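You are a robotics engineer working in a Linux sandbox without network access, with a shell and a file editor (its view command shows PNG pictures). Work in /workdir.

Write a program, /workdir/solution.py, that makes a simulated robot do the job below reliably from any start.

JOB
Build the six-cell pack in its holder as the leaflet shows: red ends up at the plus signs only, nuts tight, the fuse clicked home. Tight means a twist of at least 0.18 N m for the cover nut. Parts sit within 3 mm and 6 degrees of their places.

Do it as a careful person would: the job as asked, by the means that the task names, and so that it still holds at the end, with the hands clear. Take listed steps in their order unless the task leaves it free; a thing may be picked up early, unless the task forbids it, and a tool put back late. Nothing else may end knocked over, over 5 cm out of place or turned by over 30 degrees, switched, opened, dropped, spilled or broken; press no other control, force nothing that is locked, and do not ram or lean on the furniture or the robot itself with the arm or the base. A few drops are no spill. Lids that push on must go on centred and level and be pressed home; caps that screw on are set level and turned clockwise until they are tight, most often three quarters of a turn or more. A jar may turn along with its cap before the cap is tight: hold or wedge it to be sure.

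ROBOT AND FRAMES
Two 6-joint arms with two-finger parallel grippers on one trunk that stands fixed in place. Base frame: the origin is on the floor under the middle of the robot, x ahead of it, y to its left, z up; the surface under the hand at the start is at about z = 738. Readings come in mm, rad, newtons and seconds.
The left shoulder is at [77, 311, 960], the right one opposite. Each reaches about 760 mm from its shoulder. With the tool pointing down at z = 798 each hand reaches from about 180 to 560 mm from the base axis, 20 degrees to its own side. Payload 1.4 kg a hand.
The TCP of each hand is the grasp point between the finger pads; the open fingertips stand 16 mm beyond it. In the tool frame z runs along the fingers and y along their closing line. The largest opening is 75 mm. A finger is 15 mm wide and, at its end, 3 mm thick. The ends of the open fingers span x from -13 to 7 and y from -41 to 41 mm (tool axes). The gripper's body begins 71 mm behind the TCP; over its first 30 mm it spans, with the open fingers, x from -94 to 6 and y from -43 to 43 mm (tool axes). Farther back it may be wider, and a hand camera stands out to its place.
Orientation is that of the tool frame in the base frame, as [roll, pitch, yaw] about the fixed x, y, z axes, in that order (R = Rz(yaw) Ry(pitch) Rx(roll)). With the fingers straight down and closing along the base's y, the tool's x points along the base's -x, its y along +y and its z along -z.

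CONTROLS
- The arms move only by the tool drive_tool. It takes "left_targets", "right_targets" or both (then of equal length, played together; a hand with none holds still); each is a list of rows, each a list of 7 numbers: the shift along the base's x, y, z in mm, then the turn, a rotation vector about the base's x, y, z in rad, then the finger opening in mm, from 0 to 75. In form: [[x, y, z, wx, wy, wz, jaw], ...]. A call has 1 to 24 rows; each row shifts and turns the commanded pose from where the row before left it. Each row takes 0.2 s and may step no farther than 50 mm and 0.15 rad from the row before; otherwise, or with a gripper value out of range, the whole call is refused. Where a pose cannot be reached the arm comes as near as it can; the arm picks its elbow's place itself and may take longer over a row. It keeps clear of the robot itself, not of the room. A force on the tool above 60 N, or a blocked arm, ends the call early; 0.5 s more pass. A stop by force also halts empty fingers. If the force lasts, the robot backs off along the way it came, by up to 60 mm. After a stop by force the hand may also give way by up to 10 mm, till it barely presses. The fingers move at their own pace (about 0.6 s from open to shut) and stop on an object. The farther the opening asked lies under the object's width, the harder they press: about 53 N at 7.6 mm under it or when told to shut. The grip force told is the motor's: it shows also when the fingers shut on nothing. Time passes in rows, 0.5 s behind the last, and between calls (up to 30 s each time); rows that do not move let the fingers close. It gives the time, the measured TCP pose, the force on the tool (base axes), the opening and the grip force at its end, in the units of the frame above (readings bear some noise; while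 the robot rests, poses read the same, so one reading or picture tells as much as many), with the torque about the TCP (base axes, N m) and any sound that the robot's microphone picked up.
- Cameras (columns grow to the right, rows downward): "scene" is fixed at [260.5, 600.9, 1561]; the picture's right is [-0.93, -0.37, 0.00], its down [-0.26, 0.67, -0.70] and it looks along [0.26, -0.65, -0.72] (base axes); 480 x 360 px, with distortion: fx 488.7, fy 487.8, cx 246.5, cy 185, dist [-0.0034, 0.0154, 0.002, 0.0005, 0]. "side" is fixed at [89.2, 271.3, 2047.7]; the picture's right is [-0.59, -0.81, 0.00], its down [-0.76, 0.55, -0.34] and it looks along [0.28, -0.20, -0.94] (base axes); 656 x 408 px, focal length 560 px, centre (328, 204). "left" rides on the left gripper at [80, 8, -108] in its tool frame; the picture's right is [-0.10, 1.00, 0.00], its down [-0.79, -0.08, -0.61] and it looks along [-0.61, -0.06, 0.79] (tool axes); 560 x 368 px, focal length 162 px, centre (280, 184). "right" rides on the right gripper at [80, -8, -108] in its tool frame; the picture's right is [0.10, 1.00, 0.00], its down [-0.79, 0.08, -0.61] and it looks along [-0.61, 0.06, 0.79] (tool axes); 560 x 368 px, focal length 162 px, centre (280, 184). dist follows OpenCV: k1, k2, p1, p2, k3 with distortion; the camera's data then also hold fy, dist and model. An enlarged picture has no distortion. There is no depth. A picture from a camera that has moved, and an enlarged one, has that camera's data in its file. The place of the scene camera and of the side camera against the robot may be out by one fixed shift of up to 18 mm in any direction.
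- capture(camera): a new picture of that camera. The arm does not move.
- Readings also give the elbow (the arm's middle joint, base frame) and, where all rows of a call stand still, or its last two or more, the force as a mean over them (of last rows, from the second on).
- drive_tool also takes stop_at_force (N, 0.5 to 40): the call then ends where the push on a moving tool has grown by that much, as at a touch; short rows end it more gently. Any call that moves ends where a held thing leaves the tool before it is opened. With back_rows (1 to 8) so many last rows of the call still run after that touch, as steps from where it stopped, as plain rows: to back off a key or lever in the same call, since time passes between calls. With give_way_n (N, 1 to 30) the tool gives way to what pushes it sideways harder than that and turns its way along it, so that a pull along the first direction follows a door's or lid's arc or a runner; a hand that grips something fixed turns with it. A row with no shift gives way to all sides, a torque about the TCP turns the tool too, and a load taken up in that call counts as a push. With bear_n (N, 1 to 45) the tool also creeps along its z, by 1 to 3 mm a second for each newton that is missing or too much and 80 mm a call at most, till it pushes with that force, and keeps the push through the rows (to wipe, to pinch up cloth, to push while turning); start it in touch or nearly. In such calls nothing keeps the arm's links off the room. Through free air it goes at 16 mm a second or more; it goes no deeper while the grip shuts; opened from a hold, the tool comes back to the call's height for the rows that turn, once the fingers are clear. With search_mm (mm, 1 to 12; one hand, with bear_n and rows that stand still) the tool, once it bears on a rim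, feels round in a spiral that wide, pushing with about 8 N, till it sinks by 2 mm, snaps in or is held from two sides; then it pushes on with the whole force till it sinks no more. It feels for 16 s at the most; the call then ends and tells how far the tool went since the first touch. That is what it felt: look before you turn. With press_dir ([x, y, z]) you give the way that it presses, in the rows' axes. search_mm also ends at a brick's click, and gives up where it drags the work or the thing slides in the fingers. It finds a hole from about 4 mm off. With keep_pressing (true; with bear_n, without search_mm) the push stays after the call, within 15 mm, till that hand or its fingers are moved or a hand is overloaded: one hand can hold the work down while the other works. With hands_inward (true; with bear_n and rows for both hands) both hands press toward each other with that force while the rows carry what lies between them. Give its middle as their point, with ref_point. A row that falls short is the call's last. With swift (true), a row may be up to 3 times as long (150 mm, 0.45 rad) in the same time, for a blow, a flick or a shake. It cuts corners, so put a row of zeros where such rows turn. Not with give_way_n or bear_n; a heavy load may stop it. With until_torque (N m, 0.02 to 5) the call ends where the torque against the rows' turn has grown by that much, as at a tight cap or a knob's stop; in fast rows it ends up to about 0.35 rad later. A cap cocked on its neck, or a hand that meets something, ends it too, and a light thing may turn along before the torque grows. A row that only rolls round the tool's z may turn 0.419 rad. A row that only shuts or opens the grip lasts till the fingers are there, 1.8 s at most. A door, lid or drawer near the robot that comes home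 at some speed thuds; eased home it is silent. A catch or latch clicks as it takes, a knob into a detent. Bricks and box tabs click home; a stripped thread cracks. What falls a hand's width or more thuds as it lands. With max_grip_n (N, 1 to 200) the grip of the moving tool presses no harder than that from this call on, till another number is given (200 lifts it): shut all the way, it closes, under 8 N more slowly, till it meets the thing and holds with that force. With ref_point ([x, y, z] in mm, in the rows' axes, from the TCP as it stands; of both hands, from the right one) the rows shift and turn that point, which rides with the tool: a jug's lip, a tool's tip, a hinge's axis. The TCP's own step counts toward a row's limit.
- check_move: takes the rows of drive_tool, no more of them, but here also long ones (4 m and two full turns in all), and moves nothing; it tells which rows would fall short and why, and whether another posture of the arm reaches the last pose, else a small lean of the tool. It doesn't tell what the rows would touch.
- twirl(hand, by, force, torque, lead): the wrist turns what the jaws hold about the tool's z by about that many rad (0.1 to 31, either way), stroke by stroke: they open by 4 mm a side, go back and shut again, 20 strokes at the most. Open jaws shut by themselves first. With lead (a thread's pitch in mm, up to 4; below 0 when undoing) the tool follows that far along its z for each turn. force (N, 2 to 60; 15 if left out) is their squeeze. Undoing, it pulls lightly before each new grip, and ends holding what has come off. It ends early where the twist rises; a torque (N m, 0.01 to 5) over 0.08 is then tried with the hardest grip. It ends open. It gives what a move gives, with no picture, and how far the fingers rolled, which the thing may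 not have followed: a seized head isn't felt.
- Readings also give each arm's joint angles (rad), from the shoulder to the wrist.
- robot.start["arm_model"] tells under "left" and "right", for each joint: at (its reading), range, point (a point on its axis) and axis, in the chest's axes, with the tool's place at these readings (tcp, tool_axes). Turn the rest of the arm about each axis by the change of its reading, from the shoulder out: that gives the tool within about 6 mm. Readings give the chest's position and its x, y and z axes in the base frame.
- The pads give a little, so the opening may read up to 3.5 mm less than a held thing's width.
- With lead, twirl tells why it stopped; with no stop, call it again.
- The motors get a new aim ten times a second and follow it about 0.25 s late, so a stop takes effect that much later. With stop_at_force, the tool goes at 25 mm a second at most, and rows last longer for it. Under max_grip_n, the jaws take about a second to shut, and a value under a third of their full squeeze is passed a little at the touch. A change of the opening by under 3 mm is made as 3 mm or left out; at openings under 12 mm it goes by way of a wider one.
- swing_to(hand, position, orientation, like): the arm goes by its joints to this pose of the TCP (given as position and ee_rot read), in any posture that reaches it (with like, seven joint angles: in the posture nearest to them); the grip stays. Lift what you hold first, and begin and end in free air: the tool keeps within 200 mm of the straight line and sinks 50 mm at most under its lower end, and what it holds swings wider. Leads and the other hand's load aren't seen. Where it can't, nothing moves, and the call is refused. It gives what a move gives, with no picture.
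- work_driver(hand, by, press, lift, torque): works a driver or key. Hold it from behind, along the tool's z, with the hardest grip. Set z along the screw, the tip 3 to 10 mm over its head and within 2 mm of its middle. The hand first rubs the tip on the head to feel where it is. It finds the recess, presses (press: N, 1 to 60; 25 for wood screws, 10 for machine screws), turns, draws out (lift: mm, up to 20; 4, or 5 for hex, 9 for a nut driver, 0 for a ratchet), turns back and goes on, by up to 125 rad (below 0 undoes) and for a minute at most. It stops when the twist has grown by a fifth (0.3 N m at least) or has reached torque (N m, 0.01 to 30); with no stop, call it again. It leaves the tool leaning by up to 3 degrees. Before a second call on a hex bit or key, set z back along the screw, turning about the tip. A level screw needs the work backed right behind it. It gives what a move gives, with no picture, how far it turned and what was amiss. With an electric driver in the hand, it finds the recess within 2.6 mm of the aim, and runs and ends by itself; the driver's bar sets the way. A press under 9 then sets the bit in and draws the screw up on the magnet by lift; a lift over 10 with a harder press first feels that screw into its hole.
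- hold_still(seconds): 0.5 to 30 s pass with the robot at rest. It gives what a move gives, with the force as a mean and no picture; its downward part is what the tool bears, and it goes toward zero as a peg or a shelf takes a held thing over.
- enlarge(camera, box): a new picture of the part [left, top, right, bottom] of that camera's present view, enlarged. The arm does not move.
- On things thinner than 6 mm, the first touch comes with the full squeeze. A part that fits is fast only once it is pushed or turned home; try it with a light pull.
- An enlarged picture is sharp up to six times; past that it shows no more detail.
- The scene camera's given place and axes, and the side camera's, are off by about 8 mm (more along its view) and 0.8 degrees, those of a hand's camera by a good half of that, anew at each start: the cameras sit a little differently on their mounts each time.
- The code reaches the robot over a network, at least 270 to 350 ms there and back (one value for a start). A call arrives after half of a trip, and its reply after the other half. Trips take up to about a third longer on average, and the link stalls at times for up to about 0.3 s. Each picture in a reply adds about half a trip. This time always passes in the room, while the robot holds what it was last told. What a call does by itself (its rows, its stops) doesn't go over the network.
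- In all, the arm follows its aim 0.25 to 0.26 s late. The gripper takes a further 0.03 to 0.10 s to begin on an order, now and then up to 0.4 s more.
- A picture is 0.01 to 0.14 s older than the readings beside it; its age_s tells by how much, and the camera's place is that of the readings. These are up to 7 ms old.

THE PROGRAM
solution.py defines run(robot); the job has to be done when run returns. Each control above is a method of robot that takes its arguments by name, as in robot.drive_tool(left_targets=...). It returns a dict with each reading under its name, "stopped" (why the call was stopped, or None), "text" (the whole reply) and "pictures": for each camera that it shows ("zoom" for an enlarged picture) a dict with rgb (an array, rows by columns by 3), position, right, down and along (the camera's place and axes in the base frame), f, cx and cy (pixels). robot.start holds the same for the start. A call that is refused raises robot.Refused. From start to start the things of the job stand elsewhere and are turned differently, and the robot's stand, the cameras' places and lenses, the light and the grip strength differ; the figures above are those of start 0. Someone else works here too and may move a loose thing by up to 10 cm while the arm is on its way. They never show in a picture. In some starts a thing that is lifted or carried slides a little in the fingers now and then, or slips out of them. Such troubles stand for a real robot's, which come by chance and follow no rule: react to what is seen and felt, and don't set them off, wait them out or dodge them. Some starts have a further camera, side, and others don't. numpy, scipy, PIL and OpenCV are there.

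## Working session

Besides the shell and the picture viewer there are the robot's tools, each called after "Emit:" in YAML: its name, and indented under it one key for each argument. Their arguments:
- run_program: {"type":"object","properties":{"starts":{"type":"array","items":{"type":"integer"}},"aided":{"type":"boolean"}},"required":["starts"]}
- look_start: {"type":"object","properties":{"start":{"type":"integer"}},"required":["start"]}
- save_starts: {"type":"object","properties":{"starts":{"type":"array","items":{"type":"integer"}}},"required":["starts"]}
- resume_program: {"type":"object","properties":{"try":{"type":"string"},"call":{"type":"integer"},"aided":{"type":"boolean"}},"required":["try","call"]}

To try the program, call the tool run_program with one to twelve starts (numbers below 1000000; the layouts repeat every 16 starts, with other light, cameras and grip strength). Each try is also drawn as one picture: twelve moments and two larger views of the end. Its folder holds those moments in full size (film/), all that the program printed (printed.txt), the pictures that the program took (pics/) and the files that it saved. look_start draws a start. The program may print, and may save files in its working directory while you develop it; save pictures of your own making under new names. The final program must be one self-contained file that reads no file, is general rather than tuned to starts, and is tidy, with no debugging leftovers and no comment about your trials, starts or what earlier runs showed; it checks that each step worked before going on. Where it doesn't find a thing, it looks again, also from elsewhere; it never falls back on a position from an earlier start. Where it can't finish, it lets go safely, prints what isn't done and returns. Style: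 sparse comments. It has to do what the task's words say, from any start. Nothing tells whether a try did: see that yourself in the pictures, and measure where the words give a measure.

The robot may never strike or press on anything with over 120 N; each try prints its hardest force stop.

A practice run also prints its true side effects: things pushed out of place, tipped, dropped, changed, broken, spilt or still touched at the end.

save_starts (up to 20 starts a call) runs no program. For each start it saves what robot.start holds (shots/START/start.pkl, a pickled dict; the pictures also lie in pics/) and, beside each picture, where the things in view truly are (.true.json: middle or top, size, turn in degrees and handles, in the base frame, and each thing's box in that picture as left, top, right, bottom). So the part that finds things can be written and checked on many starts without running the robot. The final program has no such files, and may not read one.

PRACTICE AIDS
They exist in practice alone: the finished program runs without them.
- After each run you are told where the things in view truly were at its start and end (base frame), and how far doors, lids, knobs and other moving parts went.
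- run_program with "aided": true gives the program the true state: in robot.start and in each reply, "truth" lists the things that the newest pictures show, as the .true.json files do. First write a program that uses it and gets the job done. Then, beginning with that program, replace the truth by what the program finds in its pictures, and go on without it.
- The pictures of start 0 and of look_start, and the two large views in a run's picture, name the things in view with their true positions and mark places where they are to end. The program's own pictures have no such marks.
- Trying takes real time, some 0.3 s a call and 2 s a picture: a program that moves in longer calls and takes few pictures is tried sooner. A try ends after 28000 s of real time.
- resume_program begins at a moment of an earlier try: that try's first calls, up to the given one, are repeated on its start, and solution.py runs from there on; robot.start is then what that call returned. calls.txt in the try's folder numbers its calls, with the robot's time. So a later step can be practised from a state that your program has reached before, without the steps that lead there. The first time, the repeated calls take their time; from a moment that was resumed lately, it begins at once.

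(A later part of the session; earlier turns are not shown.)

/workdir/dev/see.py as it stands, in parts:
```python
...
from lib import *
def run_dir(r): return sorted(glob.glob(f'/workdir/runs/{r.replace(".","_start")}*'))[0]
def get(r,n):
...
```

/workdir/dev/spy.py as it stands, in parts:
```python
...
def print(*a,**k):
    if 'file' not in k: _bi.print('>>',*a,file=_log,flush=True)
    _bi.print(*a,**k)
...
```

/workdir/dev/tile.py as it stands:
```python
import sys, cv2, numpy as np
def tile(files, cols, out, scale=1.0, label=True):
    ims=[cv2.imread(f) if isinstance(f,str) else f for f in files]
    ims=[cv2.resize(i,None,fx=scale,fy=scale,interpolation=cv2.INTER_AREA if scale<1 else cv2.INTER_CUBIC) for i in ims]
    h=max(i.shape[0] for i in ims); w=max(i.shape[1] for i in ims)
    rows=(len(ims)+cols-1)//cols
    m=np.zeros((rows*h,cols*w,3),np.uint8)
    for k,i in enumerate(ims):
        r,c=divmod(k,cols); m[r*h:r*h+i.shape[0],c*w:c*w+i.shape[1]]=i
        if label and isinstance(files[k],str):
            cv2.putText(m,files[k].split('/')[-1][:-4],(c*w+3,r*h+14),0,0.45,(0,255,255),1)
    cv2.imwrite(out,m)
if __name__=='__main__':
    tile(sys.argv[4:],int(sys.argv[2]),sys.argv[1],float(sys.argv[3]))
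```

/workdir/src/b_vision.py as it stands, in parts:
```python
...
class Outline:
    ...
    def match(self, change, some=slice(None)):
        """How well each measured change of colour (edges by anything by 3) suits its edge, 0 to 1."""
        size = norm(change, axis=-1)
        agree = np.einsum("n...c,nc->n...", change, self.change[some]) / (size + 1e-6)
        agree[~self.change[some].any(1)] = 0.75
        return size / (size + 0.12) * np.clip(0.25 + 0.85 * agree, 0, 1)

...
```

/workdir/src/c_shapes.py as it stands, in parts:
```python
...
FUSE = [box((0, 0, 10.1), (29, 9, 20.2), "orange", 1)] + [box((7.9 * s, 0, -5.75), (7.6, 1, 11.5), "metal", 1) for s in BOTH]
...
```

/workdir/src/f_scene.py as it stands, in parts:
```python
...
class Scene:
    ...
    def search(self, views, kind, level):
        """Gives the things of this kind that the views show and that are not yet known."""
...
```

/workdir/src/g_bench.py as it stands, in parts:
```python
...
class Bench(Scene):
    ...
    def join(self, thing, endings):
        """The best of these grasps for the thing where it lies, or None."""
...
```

Emit:
run_program:
  starts: [1,3,9,10,13,14,4]
  aided: true

```text
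start 1: the program ran to its end; ended at 368 s after 232 calls; force stops 0; side effects: none; picture: runs/031_start1/film.png
truly, at the start (base frame, mm): round cell middle [343.0, 159.0, 780.0], turned -117.0 degrees; round cell middle [495.0, 290.0, 786.0], turned -171.0 degrees; round cell middle [385.0, 183.0, 780.0], turned -81.0 degrees; round cell middle [566.0, 301.0, 786.0], turned -171.0 degrees; round cell middle [683.0, 177.0, 780.0], turned 89.0 degrees; round cell middle [602.0, 307.0, 786.0], turned -171.0 degrees; contact board middle [457.0, -188.0, 749.0], turned 116.0 degrees; pack cover middle [660.0, 14.0, 778.0], turned 104.0 degrees; cover nut middle [482.0, -67.0, 751.0], turned -143.0 degrees; cover nut middle [550.0, -72.0, 751.0], turned 95.0 degrees; plug-in fuse middle [354.0, 63.0, 749.0], turned 25.0 degrees; cell block middle [513.0, 293.0, 758.0], turned 9.0 degrees; cell case middle [561.0, 51.0, 802.0], turned -85.0 degrees; fuse block middle [470.0, 172.0, 754.0], turned -85.0 degrees
truly, at the end (base frame, mm): round cell middle [343.0, 159.0, 780.0], turned -117.0 degrees; round cell middle [495.0, 290.0, 786.0], turned -171.0 degrees; round cell middle [385.0, 183.0, 780.0], turned -81.0 degrees; round cell middle [566.0, 301.0, 786.0], turned -171.0 degrees; round cell middle [683.0, 177.0, 780.0], turned 89.0 degrees; round cell middle [602.0, 307.0, 786.0], turned -171.0 degrees; contact board middle [457.0, -188.0, 749.0], turned 116.0 degrees; pack cover middle [560.0, 56.0, 817.0], turned 95.0 degrees; cover nut middle [482.0, -67.0, 751.0], turned -143.0 degrees; cover nut middle [550.0, -72.0, 751.0], turned 95.0 degrees; plug-in fuse middle [560.0, 57.0, 856.0], turned 95.0 degrees; cell block middle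 [513.0, 293.0, 758.0], turned 9.0 degrees; fuse block middle [470.0, 172.0, 754.0], turned -85.0 degrees
fuse: the fuse is not in its place
The pack is built.

start 3: the program ran to its end; ended at 597 s after 267 calls; force stops 0; side effects: none; picture: runs/031_start3/film.png
truly, at the start (base frame, mm): round cell middle [415.0, 414.0, 765.0], turned -156.0 degrees; round cell middle [524.0, 263.0, 771.0], turned -180.0 degrees; round cell middle [367.0, 138.0, 765.0], turned 40.0 degrees; round cell middle [596.0, 264.0, 771.0], turned -180.0 degrees; round cell middle [632.0, 341.0, 765.0], turned -129.0 degrees; round cell middle [632.0, 264.0, 771.0], turned -180.0 degrees; contact board middle [315.0, -6.0, 734.0], turned -129.0 degrees; pack cover middle [457.0, -262.0, 763.0], turned 76.0 degrees; cover nut middle [446.0, -33.0, 736.0], turned 126.0 degrees; cover nut middle [481.0, -87.0, 736.0], turned 141.0 degrees; plug-in fuse middle [512.0, 191.0, 739.0], turned -29.0 degrees; fuse block middle [483.0, 190.0, 739.0], turned -96.0 degrees; cell block middle [542.0, 264.0, 743.0], turned 0.0 degrees; cell case middle [529.0, 59.0, 787.0], turned -92.0 degrees
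truly, at the end (base frame, mm): round cell middle [415.0, 414.0, 765.0], turned -156.0 degrees; round cell middle [524.0, 263.0, 771.0], turned -180.0 degrees; round cell middle [367.0, 138.0, 765.0], turned 40.0 degrees; round cell middle [596.0, 264.0, 771.0], turned -180.0 degrees; round cell middle [632.0, 341.0, 765.0], turned -129.0 degrees; round cell middle [632.0, 264.0, 771.0], turned -180.0 degrees; contact board middle [315.0, -6.0, 734.0], turned -129.0 degrees; pack cover middle [580.0, -298.0, 762.0], turned 86.0 degrees; cover nut middle [446.0, -33.0, 736.0], turned 126.0 degrees; cover nut middle [481.0, -87.0, 736.0], turned 141.0 degrees; plug-in fuse middle [512.0, 191.0, 739.0], turned -29.0 degrees; fuse block middle [483.0, 190.0, 739.0], turned -96.0 degrees; cell block middle [542.0, 264.0, 743.0], turned 0.0 degrees
cover: stopped in row 4 (right hand): the held thing left the tool; the commanded pose is now the measured one
cover: no cover is to be seen
cover: no cover is to be seen
cover: the fingers missed the cover
cover: the fingers missed the cover
cover: no hand can take the cover as it lies
Stopping: the cover could not be fitted.
Not done: cover, fuse

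start 9: the program ran to its end; ended at 367 s after 207 calls; force stops 0; side effects: none; picture: runs/031_start9/film.png
truly, at the start (base frame, mm): round cell middle [470.0, 75.0, 773.0], turned 178.0 degrees; round cell middle [541.0, 72.0, 773.0], turned 178.0 degrees; round cell middle [409.0, 112.0, 767.0], turned 104.0 degrees; round cell middle [613.0, 70.0, 773.0], turned 178.0 degrees; round cell middle [550.0, 138.0, 767.0], turned -98.0 degrees; round cell middle [649.0, 68.0, 773.0], turned 178.0 degrees; contact board middle [358.0, -176.0, 736.0], turned 173.0 degrees; pack cover middle [663.0, -62.0, 765.0], turned 131.0 degrees; cover nut middle [584.0, -272.0, 738.0], turned -161.0 degrees; cover nut middle [547.0, -358.0, 738.0], turned 167.0 degrees; plug-in fuse middle [344.0, -59.0, 736.0], turned -110.0 degrees; cell case middle [548.0, -140.0, 789.0], turned -95.0 degrees; fuse block middle [480.0, -4.0, 741.0], turned -95.0 degrees; video antenna middle [568.0, 685.0, 775.0], turned -95.0 degrees
truly, at the end (base frame, mm): round cell middle [470.0, 75.0, 773.0], turned 178.0 degrees; round cell middle [541.0, 72.0, 773.0], turned 178.0 degrees; round cell middle [409.0, 112.0, 767.0], turned 104.0 degrees; round cell middle [613.0, 70.0, 773.0], turned 178.0 degrees; round cell middle [550.0, 138.0, 767.0], turned -98.0 degrees; round cell middle [649.0, 68.0, 773.0], turned 178.0 degrees; contact board middle [358.0, -176.0, 736.0], turned 173.0 degrees; pack cover middle [547.0, -136.0, 804.0], turned -95.0 degrees; cover nut middle [584.0, -272.0, 738.0], turned -161.0 degrees; cover nut middle [547.0, -358.0, 738.0], turned 167.0 degrees; plug-in fuse middle [543.0, -138.0, 849.0], turned 89.0 degrees; cell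 case middle [548.0, -140.0, 789.0], turned -95.0 degrees; video antenna middle [568.0, 685.0, 775.0], turned -95.0 degrees
The pack is built.

start 10: the program ran to its end; ended at 620 s after 363 calls; force stops 1, the hardest at 60 N; side effects: none; picture: runs/031_start10/film.png
truly, at the start (base frame, mm): round cell middle [385.0, 91.0, 780.0], turned 112.0 degrees; round cell middle [505.0, 286.0, 786.0], turned 178.0 degrees; round cell middle [319.0, 215.0, 780.0], turned 152.0 degrees; round cell middle [577.0, 284.0, 786.0], turned 178.0 degrees; round cell middle [609.0, 188.0, 780.0], turned -144.0 degrees; round cell middle [613.0, 283.0, 786.0], turned 178.0 degrees; contact board middle [669.0, -171.0, 749.0], turned -114.0 degrees; pack cover middle [656.0, 15.0, 779.0], turned 102.0 degrees; cover nut middle [478.0, -148.0, 751.0], turned 77.0 degrees; cover nut middle [547.0, -250.0, 751.0], turned -80.0 degrees; plug-in fuse middle [445.0, 76.0, 754.0], turned 144.0 degrees; cell block middle [523.0, 286.0, 758.0], turned -2.0 degrees; fuse block middle [440.0, 198.0, 754.0], turned -92.0 degrees
truly, at the end (base frame, mm): round cell middle [385.0, 91.0, 780.0], turned 112.0 degrees; round cell middle [505.0, 286.0, 786.0], turned 178.0 degrees; round cell middle [319.0, 215.0, 780.0], turned 152.0 degrees; round cell middle [577.0, 284.0, 786.0], turned 178.0 degrees; round cell middle [609.0, 188.0, 780.0], turned -144.0 degrees; round cell middle [613.0, 283.0, 786.0], turned 178.0 degrees; contact board middle [669.0, -171.0, 749.0], turned -114.0 degrees; pack cover middle [518.0, 70.0, 818.0], turned 88.0 degrees; cover nut middle [478.0, -148.0, 751.0], turned 77.0 degrees; cover nut middle [547.0, -250.0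, 751.0], turned -80.0 degrees; plug-in fuse middle [447.0, 131.0, 753.0], turned -141.0 degrees; fuse block middle [440.0, 198.0, 754.0], turned -92.0 degrees; cell block middle [523.0, 286.0, 758.0], turned -2.0 degrees
fuse: the fingers missed the fuse
fuse: the fingers missed the fuse
fuse: the fingers missed the fuse
fuse: the fuse is not as it was seen
fuse: stopped in row 4 (left hand): the force on the tool passed its limit at 60 N (the readings are from after the stop); the commanded pose is now the measured one
fuse: the fuse is not as it was seen
Stopping: the fuse could not be fitted.
Not done: fuse

start 13: the program ran to its end; ended at 414 s after 252 calls; force stops 0; side effects: none; picture: runs/031_start13/film.png
truly, at the start (base frame, mm): round cell middle [388.0, 366.0, 771.0], turned 166.0 degrees; round cell middle [457.0, 349.0, 771.0], turned 166.0 degrees; round cell middle [331.0, 167.0, 765.0], turned -85.0 degrees; round cell middle [527.0, 331.0, 771.0], turned 166.0 degrees; round cell middle [539.0, 232.0, 765.0], turned 9.0 degrees; round cell middle [562.0, 323.0, 771.0], turned 166.0 degrees; contact board middle [469.0, -233.0, 734.0], turned 30.0 degrees; pack cover middle [631.0, 66.0, 764.0], turned 117.0 degrees; cover nut middle [479.0, -97.0, 736.0], turned 63.0 degrees; cover nut middle [610.0, -145.0, 736.0], turned -160.0 degrees; plug-in fuse middle [451.0, 86.0, 741.0], turned 50.0 degrees; cell block middle [475.0, 344.0, 743.0], turned -14.0 degrees; cell case middle [515.0, 78.0, 787.0], turned -85.0 degrees; fuse block middle [424.0, 200.0, 739.0], turned -85.0 degrees
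truly, at the end (base frame, mm): round cell middle [388.0, 366.0, 771.0], turned 166.0 degrees; round cell middle [457.0, 349.0, 771.0], turned 166.0 degrees; round cell middle [331.0, 167.0, 765.0], turned -85.0 degrees; round cell middle [527.0, 331.0, 771.0], turned 166.0 degrees; round cell middle [539.0, 232.0, 765.0], turned 9.0 degrees; round cell middle [562.0, 323.0, 771.0], turned 166.0 degrees; contact board middle [469.0, -233.0, 734.0], turned 30.0 degrees; pack cover middle [516.0, 84.0, 803.0], turned 95.0 degrees; cover nut middle [479.0, -97.0, 736.0], turned 63.0 degrees; cover nut middle [610.0, -145.0, 736.0], turned -160.0 degrees; plug-in fuse middle [516.0, 84.0, 841.0], turned 95.0 degrees; cell block middle [475.0, 344.0, 743.0], turned -14.0 degrees; fuse block middle [424.0, 200.0, 739.0], turned -85.0 degrees
fuse: the fingers missed the fuse
The pack is built.

start 14: the program ran to its end; ended at 589 s after 376 calls; force stops 0; side effects: none; picture: runs/031_start14/film.png
truly, at the start (base frame, mm): round cell middle [331.0, 293.0, 778.0], turned 117.0 degrees; round cell middle [538.0, 255.0, 784.0], turned -175.0 degrees; round cell middle [381.0, 253.0, 778.0], turned -29.0 degrees; round cell middle [609.0, 261.0, 784.0], turned -175.0 degrees; round cell middle [536.0, 322.0, 778.0], turned -127.0 degrees; round cell middle [645.0, 264.0, 784.0], turned -175.0 degrees; contact board middle [355.0, 135.0, 747.0], turned -143.0 degrees; pack cover middle [670.0, 145.0, 776.0], turned -68.0 degrees; cover nut middle [471.0, -22.0, 749.0], turned 40.0 degrees; cover nut middle [587.0, -203.0, 749.0], turned -144.0 degrees; plug-in fuse middle [387.0, 179.0, 756.0], turned 91.0 degrees; fuse block middle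 [479.0, 157.0, 752.0], turned -86.0 degrees; cell block middle [556.0, 257.0, 756.0], turned 5.0 degrees; cell case middle [569.0, 34.0, 800.0], turned -86.0 degrees
truly, at the end (base frame, mm): round cell middle [331.0, 293.0, 778.0], turned 117.0 degrees; round cell middle [538.0, 255.0, 784.0], turned -175.0 degrees; round cell middle [381.0, 253.0, 778.0], turned -29.0 degrees; round cell middle [609.0, 261.0, 784.0], turned -175.0 degrees; round cell middle [536.0, 322.0, 778.0], turned -127.0 degrees; round cell middle [645.0, 264.0, 784.0], turned -175.0 degrees; contact board middle [298.0, 90.0, 747.0], turned -149.0 degrees; pack cover middle [569.0, 38.0, 816.0], turned -85.0 degrees; cover nut middle [471.0, -22.0, 749.0], turned 40.0 degrees; cover nut middle [587.0, -203.0, 749.0], turned -144.0 degrees; plug-in fuse middle [379.0, 164.0, 759.0], turned 89.0 degrees; cell block middle [556.0, 257.0, 756.0], turned 5.0 degrees; fuse block middle [479.0, 157.0, 752.0], turned -86.0 degrees
fuse: the fingers missed the fuse
fuse: no fuse is to be seen
fuse: no fuse is to be seen
fuse: no fuse is to be seen
fuse: no fuse is to be seen
fuse: no fuse is to be seen
Stopping: the fuse could not be fitted.
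Not done: fuse

start 4: the program ran to its end; ended at 680 s after 421 calls; force stops 0; side effects: none; picture: runs/031_start4/film.png
truly, at the start (base frame, mm): round cell middle [354.0, 223.0, 772.0], turned -7.0 degrees; round cell middle [468.0, 292.0, 778.0], turned -175.0 degrees; round cell middle [325.0, 304.0, 747.0], turned 90.0 degrees; round cell middle [540.0, 299.0, 778.0], turned -175.0 degrees; round cell middle [517.0, 359.0, 772.0], turned 93.0 degrees; round cell middle [576.0, 302.0, 778.0], turned -175.0 degrees; contact board middle [346.0, -27.0, 741.0], turned 73.0 degrees; pack cover middle [630.0, 134.0, 770.0], turned 37.0 degrees; cover nut middle [480.0, -53.0, 743.0], turned -138.0 degrees; cover nut middle [520.0, -144.0, 743.0], turned 17.0 degrees; plug-in fuse middle [330.0, 88.0, 741.0], turned 51.0 degrees; fuse block middle [415.0, 196.0, 746.0], turned -85.0 degrees; cell block middle [486.0, 294.0, 750.0], turned 5.0 degrees; cell case middle [507.0, 75.0, 794.0], turned -85.0 degrees
truly, at the end (base frame, mm): round cell middle [354.0, 223.0, 772.0], turned -7.0 degrees; round cell middle [468.0, 292.0, 778.0], turned -175.0 degrees; round cell middle [325.0, 304.0, 747.0], turned 90.0 degrees; round cell middle [540.0, 299.0, 778.0], turned -175.0 degrees; round cell middle [517.0, 359.0, 772.0], turned 93.0 degrees; round cell middle [576.0, 302.0, 778.0], turned -175.0 degrees; contact board middle [346.0, -27.0, 741.0], turned 73.0 degrees; pack cover middle [508.0, 79.0, 809.0], turned 96.0 degrees; cover nut middle [480.0, -53.0, 743.0], turned -138.0 degrees; cover nut middle [520.0, -144.0, 743.0], turned 17.0 degrees; plug-in fuse middle [507.0, 82.0, 852.0], turned 95.0 degrees; cell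 case middle [507.0, 75.0, 794.0], turned -84.0 degrees; fuse block middle [415.0, 196.0, 746.0], turned -85.0 degrees; cell block middle [486.0, 294.0, 750.0], turned 5.0 degrees; leaflet middle [845.0, 65.0, 870.0], turned -84.0 degrees
fuse: the fuse does not go home
fuse: the fuse does not go home
fuse: the fuse does not go home
^^^^^^^^^^^^
  File "solution.py", line 663, in grip
    self.send([[0] * 6 + [self.jaw]])
    ~~~~~~~~~^^^^^^^^^^^^^^^^^^^^^^^^
  File "solution.py", line 616, in send
    self.reply = self.robot.drive_tool(**{f"{self.hand}_targets": np.array(rows, float).tolist()}, **options)
                 ~~~~~~~~~~~~~~~~~~~~~^^^^^^^^^^^^^^^^^^^^^^^^^^^^^^^^^^^^^^^^^^^^^^^^^^^^^^^^^^^^^^^^^^^^^^^
  File "solution.py", line 1675, in call
    if _n[1]>globals().get('MOST',1400): raise RuntimeError('dev abort')
                                         ^^^^^^^^^^^^^^^^^^^^^^^^^^^^^^^
RuntimeError: dev abort
```

```bash
cd /workdir/dev && python lg.py 031 | cut -c1-110 | grep -v "no fuse"; for s in 1 9 4; do n=$(grep -a -m1 " plug<" ../runs/031_start$s/log.txt | sed 's/#\([0-9]*\).*/\1/'); python lg.py 031.$s $((n-1)) $((n+13)) | cut -c1-120; done
```

```text
== 031_start1
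 |0@42 r1.1 |1@98 l1.6
   165 >> fuse: the fuse is not in its place
   NOTE 226 heard: snap
   232 >> The pack is built.
 calls 232 real 392.87 cpu 36.9
== 031_start10
 |0@42 via r0.9 l2.0 |1@117 via l1.1
   130 >> fuse: the fingers missed the fuse
 via r0.9
   165 >> fuse: the fingers missed the fuse
 via l0.8
   199 >> fuse: the fingers missed the fuse
 via r0.9
   222 >> fuse: the fuse is not as it was seen
 via r1.4 l1.4
   NOTE 333 heard: thud stopped in row 4 (left hand): the force on the tool passed its limit at 60 N (the read
   333 >> fuse: stopped in row 4 (left hand): the force on the tool passed its limit at 60 N (the readings are
 via l0.9
   362 >> fuse: the fuse is not as it was seen
   362 >> Stopping: the fuse could not be fitted.
   363 >> Not done: fuse
 calls 363 real 561.02 cpu 72.92
== 031_start13
 |0@42 l1.4 |1@99 via l0.6
   109 >> fuse: the fingers missed the fuse
 via l1.5 r1.6
   NOTE 246 heard: snap
   252 >> The pack is built.
 calls 252 real 409.24 cpu 48.4
== 031_start14
 |0@42 via l0.9 l2.1 |1@121 via l1.2
   133 >> fuse: the fingers missed the fuse
   362 >> Stopping: the fuse could not be fitted.
   376 >> Not done: fuse
 calls 376 real 505.32 cpu 77.97
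== 031_start3
 |0@42 r2.1
   54 >> cover: stopped in row 4 (right hand): the held thing left the tool; the commanded pose is now the mea
   91 >> cover: no cover is to be seen
   138 >> cover: no cover is to be seen
 via l1.0
   182 >> cover: the fingers missed the cover
 via l0.8
   217 >> cover: the fingers missed the cover
 via-
   253 >> cover: no hand can take the cover as it lies
   253 >> Stopping: the cover could not be fitted.
   267 >> Not done: cover, fuse
 calls 267 real 641.0 cpu 252.63
== 031_start4
 |0@42 l2.0 |1@99 l1.3
   210 >> fuse: the fuse does not go home
   281 >> fuse: the fuse does not go home
   352 >> fuse: the fuse does not go home
 Traceback (most recent call last):     if _n[1]>globals().get('MOST',1400): raise RuntimeError('dev abort') R
== 031_start9
 |0@42 via l0.6 r2.0 |1@116 r1.5
   207 >> The pack is built.
 calls 207 real 359.11 cpu 39.49
== 031_start1
 @138 find COVER s0.45 n79 [552.4 62.3 788.7] [0.2 -0.2 94.8] moved[-0.4 0.6 -0.5]
 GAUGE [-2.5 1.5 106.2] [-0.8 -1 0.1]
#139 l plug n3 [544.4 59.9 875.2] y8 t56 miss[4.6 0.9 7.6] F[0 1 3] w28.0/50 {'load': -1.2}
#140 l bear n5 [544.4 59.9 875.2] y8 t56 miss[4.4 0.7 7.1] F[-1 1 3] w28.0/50 {'load': -2.0}
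#141 l bear n5 [544.4 59.9 875.2] y8 t56 miss[4 0.5 5.9] F[1 0 6] w28.0/50 {'load': -5.0}
#142 l bear n5 [544.4 59.9 875.2] y8 t56 miss[3.2 -0 4.2] F[0 1 7] w28.0/50 {'load': -8.0}
#143 l bear n5 [544.4 59.9 875.2] y8 t56 miss[2.1 0.2 2.1] F[-1 0 11] w28.0/50 {'load': -11.0}
#144 l bear n5 [544.4 59.9 875.2] y8 t56 miss[2 1.6 0.9] F[0 2 13] w28.0/50 {'load': -14.0}
#145 l bear n5 [544.4 59.9 875.2] y8 t56 miss[0.8 1 -1.4] F[-1 2 15] w28.0/50 {'load': -17.0}
#146 l bear n8 [544.4 59.9 875.2] y8 t56 miss[3.8 0.1 6.8] F[1 0 1] w28.0/50 
#147 l insert n5 [544.4 59.9 892.3] y8 t56 miss[1.4 0.2 -5.8] F[0 1 -2] w28.0/50 
 @148 sight_held FUSE s0.57 n81 [552.7 64.2 865.9] [-2.1 0.2 96.6] moved[0.1 0.6 0.1]
 @148 sight_held FUSE s0.60 n87 [552.3 63.7 866] [-2.1 0.8 89.9] moved[-7.7 -1.1 -0.4]
 @151 find COVER s0.32 n150 [554.3 64.3 790.2] [-1.4 -0.4 96.9] moved[0.1 0.1 0.1]
 @152 find CASE s0.42 n17 [554.6 63.5 759.5] [1.5 0.4 -83.3] moved[-0.3 -0 0.1]
 @152 find COVER s0.28 n60 [554.2 63.8 790.3] [-1.4 -0.6 97.2] moved[0 -0.4 0.2]
 GAUGE [0 1 106.6] [-0.5 0.2 1.5]
== 031_start9
 GAUGE [-0 -0.3 106.6] [-1.1 -0.3 0.4]
#157 r plug n3 [520.1 -148.1 858.6] y-10 t76 miss[3.4 -1.2 7.8] F[-1 -1 3] w28.1/58 
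#158 r bear n5 [520.1 -148.1 858.6] y-10 t76 miss[2.8 -1.2 6.1] F[-1 0 5] w28.1/58 {'load': -2.0}
#159 r bear n5 [520.1 -148.1 858.6] y-10 t76 miss[1.3 0.3 3.5] F[-4 -1 8] w28.1/58 {'load': -5.0}
#160 r bear n5 [520.1 -148.1 858.6] y-10 t76 miss[1.4 -0 1.5] F[-1 0 8] w28.1/58 {'load': -8.0}
#161 r bear n5 [520.1 -148.1 858.6] y-10 t76 miss[0.3 0.2 -1] F[-1 -1 10] w28.1/58 {'load': -11.0}
#162 r bear n5 [520.1 -148.1 858.6] y-10 t76 miss[-0.3 0.2 -2.6] F[0 1 12] w28.1/58 {'load': -14.0}
#163 r bear n5 [520.1 -148.1 858.6] y-10 t76 miss[-3 0.3 -7.6] F[0 0 17] w28.1/58 {'load': -17.0}
#164 r bear n8 [520.1 -148.1 858.6] y-10 t76 miss[0.8 -0.7 3.4] F[0 0 2] w28.1/58 
#165 r insert n1 [520.1 -148.1 858.6] y-10 t76 miss[0.7 -0.6 3.5] F[-1 -1 2] w28.1/58 
#166 r let_go grip 38 F[0 0 1] w38.0/0
#167 r let_go n4 [520.1 -148.1 903.6] y-10 t76 miss[-0.9 -1.8 -5.9] F[4 2 -3] w38.0/0 
 @168 find CASE s0.44 n71 [543.8 -126.1 755.9] [-0.2 -0.2 -96.7] moved[6.9 26 8.3]
 @169 rise FUSE s0.78 n118 [535.7 -151.1 848.9] [5.2 -0.8 82.6] moved[0.4 0.5 4.9]
 RISE fuse 4.89
== 031_start4
 GAUGE [0.7 0.2 106.5] [-0.2 0.3 -0.6]
#150 l plug n3 [487.1 95.8 857] y9 t82 miss[-0.1 1.3 8.2] F[-2 2 6] w28.0/54 {'load': -3.6}
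#151 l bear n5 [487.1 95.8 857] y9 t82 miss[0.9 1.3 9.6] F[-1 0 5] w28.0/54 {'load': -2.0}
#152 l bear n5 [487.1 95.8 857] y9 t82 miss[0.8 1.5 7.7] F[-2 -1 6] w28.0/54 {'load': -5.0}
#153 l bear n5 [487.1 95.8 857] y9 t82 miss[-0.8 1.2 5.3] F[-3 2 10] w28.0/53 {'load': -8.0}
#154 l bear n5 [487.1 95.8 857] y9 t82 miss[-2.8 0.9 1.2] F[-4 0 12] w28.0/54 {'load': -11.0}
#155 l bear n5 [487.1 95.8 857] y9 t82 miss[-3.2 0.4 -0.7] F[-3 1 16] w28.0/54 {'load': -14.0}
#156 l bear n5 [487.1 95.8 857] y9 t82 miss[-4 0.6 -3.1] F[-4 0 20] w28.0/54 {'load': -17.0}
#157 l bear n8 [487.1 95.8 857] y9 t82 miss[-1.2 1.4 6.2] F[-3 2 4] w28.0/54 
#158 l insert n1 [487.1 95.8 857] y9 t82 miss[-1.2 1.3 6.1] F[-3 2 5] w28.0/54 
#159 l let_go grip 38 F[-1 1 1] w38.1/0
#160 l let_go n4 [487.1 95.8 902] y9 t82 miss[-1.9 1.6 -5.2] F[2 -2 -5] w38.1/0 
 @162 rise FUSE s0.66 n109 [498.3 99.7 850.7] [4 0.2 98.1] moved[0.2 -0.8 5.5]
 RISE fuse 5.48
#163 r cross n23 [250 -400 950] y-10 t-0 miss[2 0.5 -1.4] F[2 0 1] w75.0/0 
```

```bash
cd /workdir/dev && cat > fz.py <<'EOF'
"""fz.py RUN.START... : plug/press ramps, compact"""
import sys,glob,re
for r in sys.argv[1:]:
    d=glob.glob(f'/workdir/runs/{r.replace(".","_start")}')[0]; out=f'== {r}'; last=''; g=''
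    for l in open(d+'/log.txt'):
        if 'GAUGE' in l: g=re.sub(r' +',' ',l.split('hold')[0][8:])
        if m:=re.match(r'#(\d+) (.) bear<(\w+) .* (y\S+ t\S+) miss\[(.*?)\] F\[(.*?)\]',l):
            if last!='b': out+=f'\n{m[1]} {m[2]} {m[3]} {m[4]} {g*(m[3]=="plug")}:'
            x=[float(v) for v in m[5].split()]; out+=f' {x[2]:.0f}@{m[6].split()[2]}'; last='b'
            if 'load' not in l: out+=f' xy {x[0]:.0f},{x[1]:.0f}'; last=''
        elif 'heard' in l: out+=' SNAP'
        elif m:=re.search(r'@(\d+) rise\S* FUSE s(\S+) n\d+ \[.*?\] \[(.*?)\] moved\[(.*?)\]',l): out+=f'\n   @{m[1]} s{m[2]} lean {" ".join(m[3].split()[:2])} at {" ".join(m[4].split())}'
    print(out)
EOF
python fz.py 031.1 031.9 031.13 031.10| cut -c1-150; python fz.py 031.4 | head -16
```

```text
== 031.1
140 l plug y8 t56  [ -2.5 1.5 106.2] [-0.8 -1. 0.1] : 7@3 6@6 4@7 2@11 1@13 -1@15 7@1 xy 4,0
154 l plug y8 t56  [ 0. 1. 106.6] [-0.5 0.2 1.5] : 6@3 4@5 2@7 0@10 -1@12 -2@13 6@-1 xy 2,-0
   @165 s0.40 lean 2.4 -1. at 0.2 -1.2 7.9
   @171 s0.52 lean 1. -1.6 at 0.3 0.7 10.7
   @190 s0.59 lean -0.6 -1.8 at 0.1 0.1 10.6
   @193 s0.54 lean -0.6 -1.8 at 0.2 -0. 10.9
200 l press y-9 t29 : -6@1 -8@2 -9@8 -12@8 -13@12 -14@16 -15@17 -18@21 -3@-1 xy -2,0
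   @212 s0.76 lean -3.8 -13. at 0.1 0.3 4.
   @215 s0.76 lean -3.5 -13.2 at 0.1 -0. 4.3
220 l press y-9 t29 : -2@1 -3@5 -4@6 -5@10 -6@13 -8@14 SNAP -13@17 -3@-3 xy -2,-3
   @231 s0.76 lean -2.4 -0.6 at -0. -0.4 -0.8
== 031.9
158 r plug y-10 t76  [ -0. -0.3 106.6] [-1.1 -0.3 0.4] : 6@5 4@8 2@8 -1@10 -3@12 -8@17 3@2 xy 1,-1
   @169 s0.78 lean 5.2 -0.8 at 0.4 0.5 4.9
   @174 s0.84 lean -2.3 -1.3 at 0.7 0. 4.
180 r press y-7 t20 : -2@2 -3@3 -4@6 -6@7 -7@11 -8@13 -30@9 -4@-3 xy -1,-1
   @191 s0.51 lean -6.2 -7.4 at -0. -1.1 -1.6
   @194 s0.65 lean -7.6 -8.8 at 0.2 -0.2 -2.
201 r press y-7 t20 : -7@0 -2@-2 xy -0,-0
   @206 s0.60 lean -6.6 -8.1 at 0.2 -0.2 -1.5
== 031.13
   @114 s0.27 lean 1.5 0.1 at 0.1 -0. 6.5
194 r plug y5 t66  [ -0. 1. 106.5] [0.4 0.1 0.2] : 8@3 6@6 2@10 -0@11 -2@14 -5@16 4@2 xy -0,2
   @205 s0.73 lean -0.3 -0.1 at -0.1 0.7 4.1
   @210 s0.54 lean 1.4 0.9 at 0.2 0.1 4.7
217 l press y5 t20 : -1@1 -1@5 -2@8 -3@11 -4@13 -4@16 -5@17 -6@21 -8@24 -10@26 1@-1 xy -0,0
   @231 s0.71 lean 3.5 0.9 at -0.2 0.1 2.1
   @234 s0.68 lean 3.3 0.9 at 0.1 -0. 2.2
240 l press y5 t20 : 1@3 0@5 -0@7 -2@10 -2@13 -3@15 SNAP -6@17 -2@-2 xy 1,0
   @251 s0.72 lean -0.4 0.9 at 0.8 0.4 1.1
== 031.10
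   @135 s0.39 lean -0.4 -0. at -0. 0. -0.2
   @170 s0.40 lean 0.8 -0. at 0. -0. 0.
   @203 s0.39 lean 3.3 -0. at 0.1 -0. 0.1
   @227 s0.39 lean 2.8 -0. at 0. 0. 0.1
304 l plug y-0 t64  [ -2.4 -0.2 106.2] [-1.3 0. 0.1] : 9@5 7@9 5@12 2@15 1@17 -2@19 6@1 xy -0,1
   @315 s0.83 lean -2.1 -0.5 at 0.3 0.5 5.7
   @319 s0.94 lean -4.9 -0.6 at 0.2 -0. 5.3
326 l press y-1 t25 : 1@4 0@4 -1@7 -2@9 -3@14 -4@14 -5@18 SNAP -27@0 xy 3,4
   @339 s0.26 lean 0.1 -0.1 at -0. 0. -1.5
== 031.4
151 l plug y9 t82  [ 0.7 0.2 106.5] [-0.2 0.3 -0.6] : 10@5 8@6 5@10 1@12 -1@16 -3@20 6@4 xy -1,1
   @162 s0.66 lean 4. 0.2 at 0.2 -0.8 5.5
   @166 s0.69 lean 3.5 1.1 at 0.3 0.1 3.8
172 l press y8 t15 : 0@2 -1@5 -2@7 -2@12 -4@10 -4@14 -6@18 -7@19 -9@22 -10@25 1@2 xy 2,2
   @186 s0.75 lean 1.8 0.5 at 0.3 0.2 4.
   @189 s0.79 lean -0.8 0.9 at 0.4 0. 4.6
196 l press y8 t15 : -1@1 -2@5 -2@7 -4@10 -5@10 -6@14 -6@16 -7@20 -9@23 -11@25 -0@-2 xy -2,2
   @210 s0.86 lean -0.7 8.3 at 0.1 0.8 4.4
   @214 s0.71 lean 1.1 -7.9 at 0.5 0.4 5.4
   @233 s0.80 lean 0.9 -8.8 at 0.5 -0.1 4.7
   @236 s0.82 lean 0.8 -8.8 at 0.4 -0.1 4.2
243 l press y8 t15 : -2@4 -3@6 -4@7 -5@10 -6@13 -7@14 -8@18 -9@19 -11@23 -12@25 -1@2 xy -2,1
   @257 s0.81 lean 2.7 -9.3 at -0. 0.2 3.5
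   @260 s0.82 lean 2.8 -9.3 at 0.1 0. 3.9
267 l press y8 t15 : -3@0 -3@5 -4@7 -5@10 -6@12 -7@14 -8@18 -8@21 -11@23 -12@26 -2@0 xy -2,2
```

```bash
cd /workdir/dev && python see.py 031.4 3 0.9 166p 189p 214p && cp ../out/a.png ../out/a1.png && python see.py 031.9 3 0.9 174p 194 206p && cp ../out/a.png ../out/a2.png && python see.py 031.1 3 0.9 137p 171p 215p && python tile.py ../out/b.png 1 1 ../out/a1.png ../out/a2.png ../out/a.png
```

```text
(no output)
```

View /workdir/out/b.png

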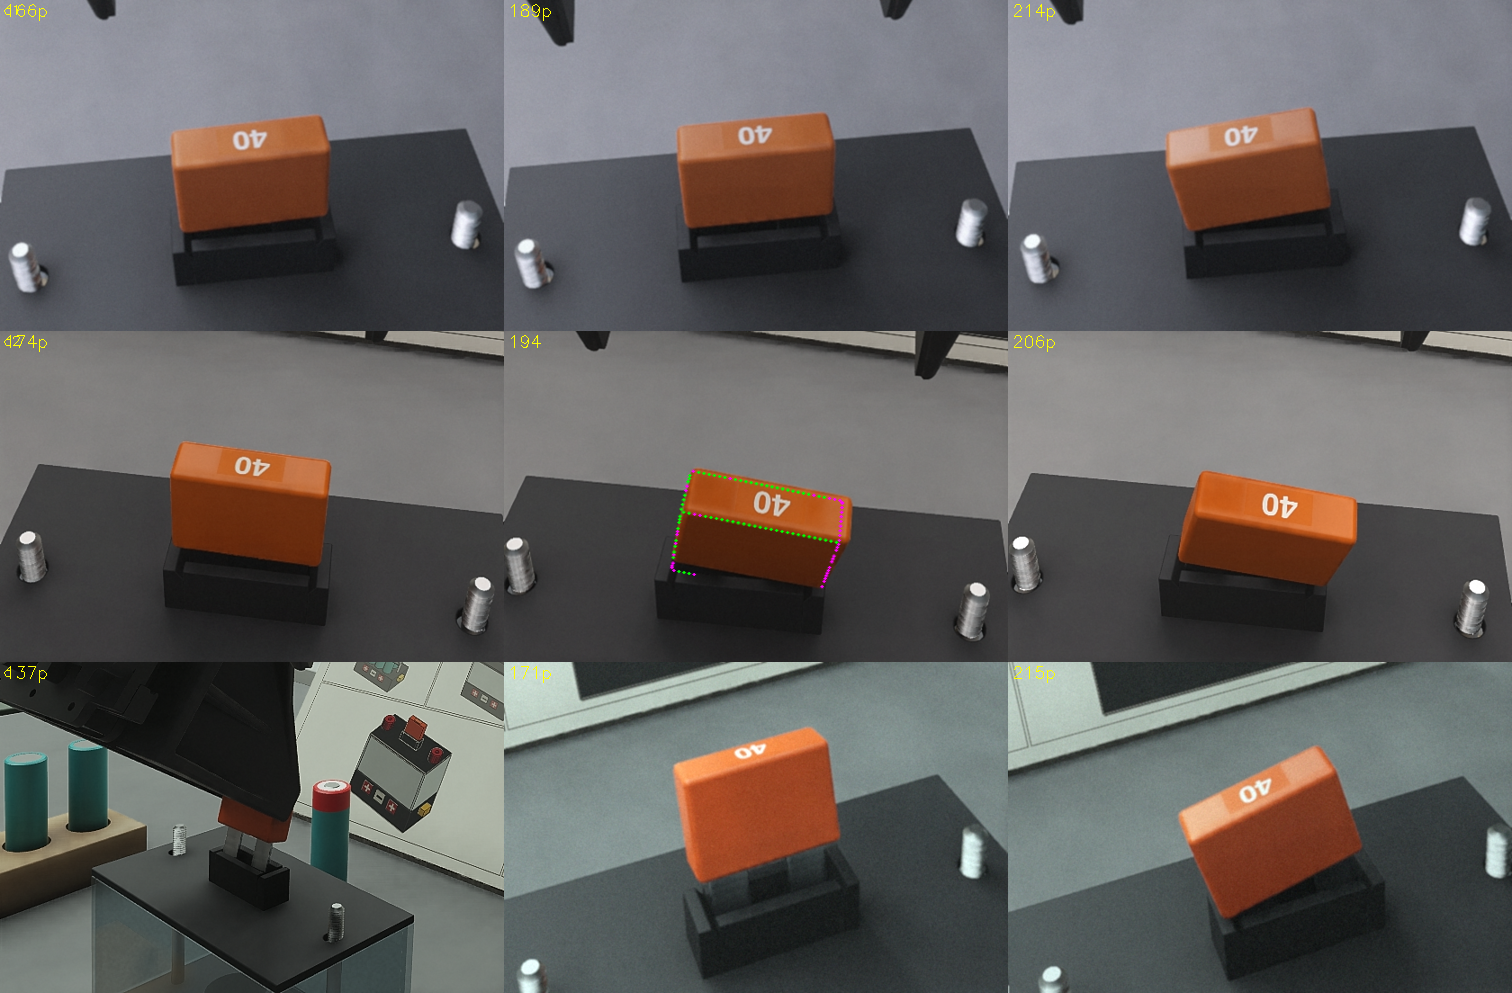

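```bash
cd /workdir && wc -l src/*.py && ls exp dev
```

```text
  132 src/a_geom.py
  327 src/b_vision.py
   65 src/c_shapes.py
  210 src/d_arm.py
  201 src/e_plan.py
  147 src/f_scene.py
  271 src/g_bench.py
  294 src/h_job.py
 1647 total
dev:
__pycache__
allplan.py
arm0.py
armerr.py
bias.py
body.py
build.py
cal0.py
cal1.py
cal2.py
det.py
ed.py
feas.py
fitboard.py
fitcase.py
fitcover.py
fitfing.py
fitnut.py
fitparts.py
fric.py
fz.py
g.py
hyst.py
kin.py
kin0.py
layouts.pkl
layouts.py
lg.py
lib.py
m.py
mklay.py
mont.py
nuts.py
plan.py
plot.py
replay.py
see.py
spy.py
steps.py
tile.py
tr.py
tri0.py
why.py

exp:
common.py
e1.py
e10.py
e11.py
e12.py
e13.py
e14.py
e2.py
e20.py
e3.py
e4.py
e5.py
e6.py
e7.py
e8.py
e9.py
old_bench.py
```

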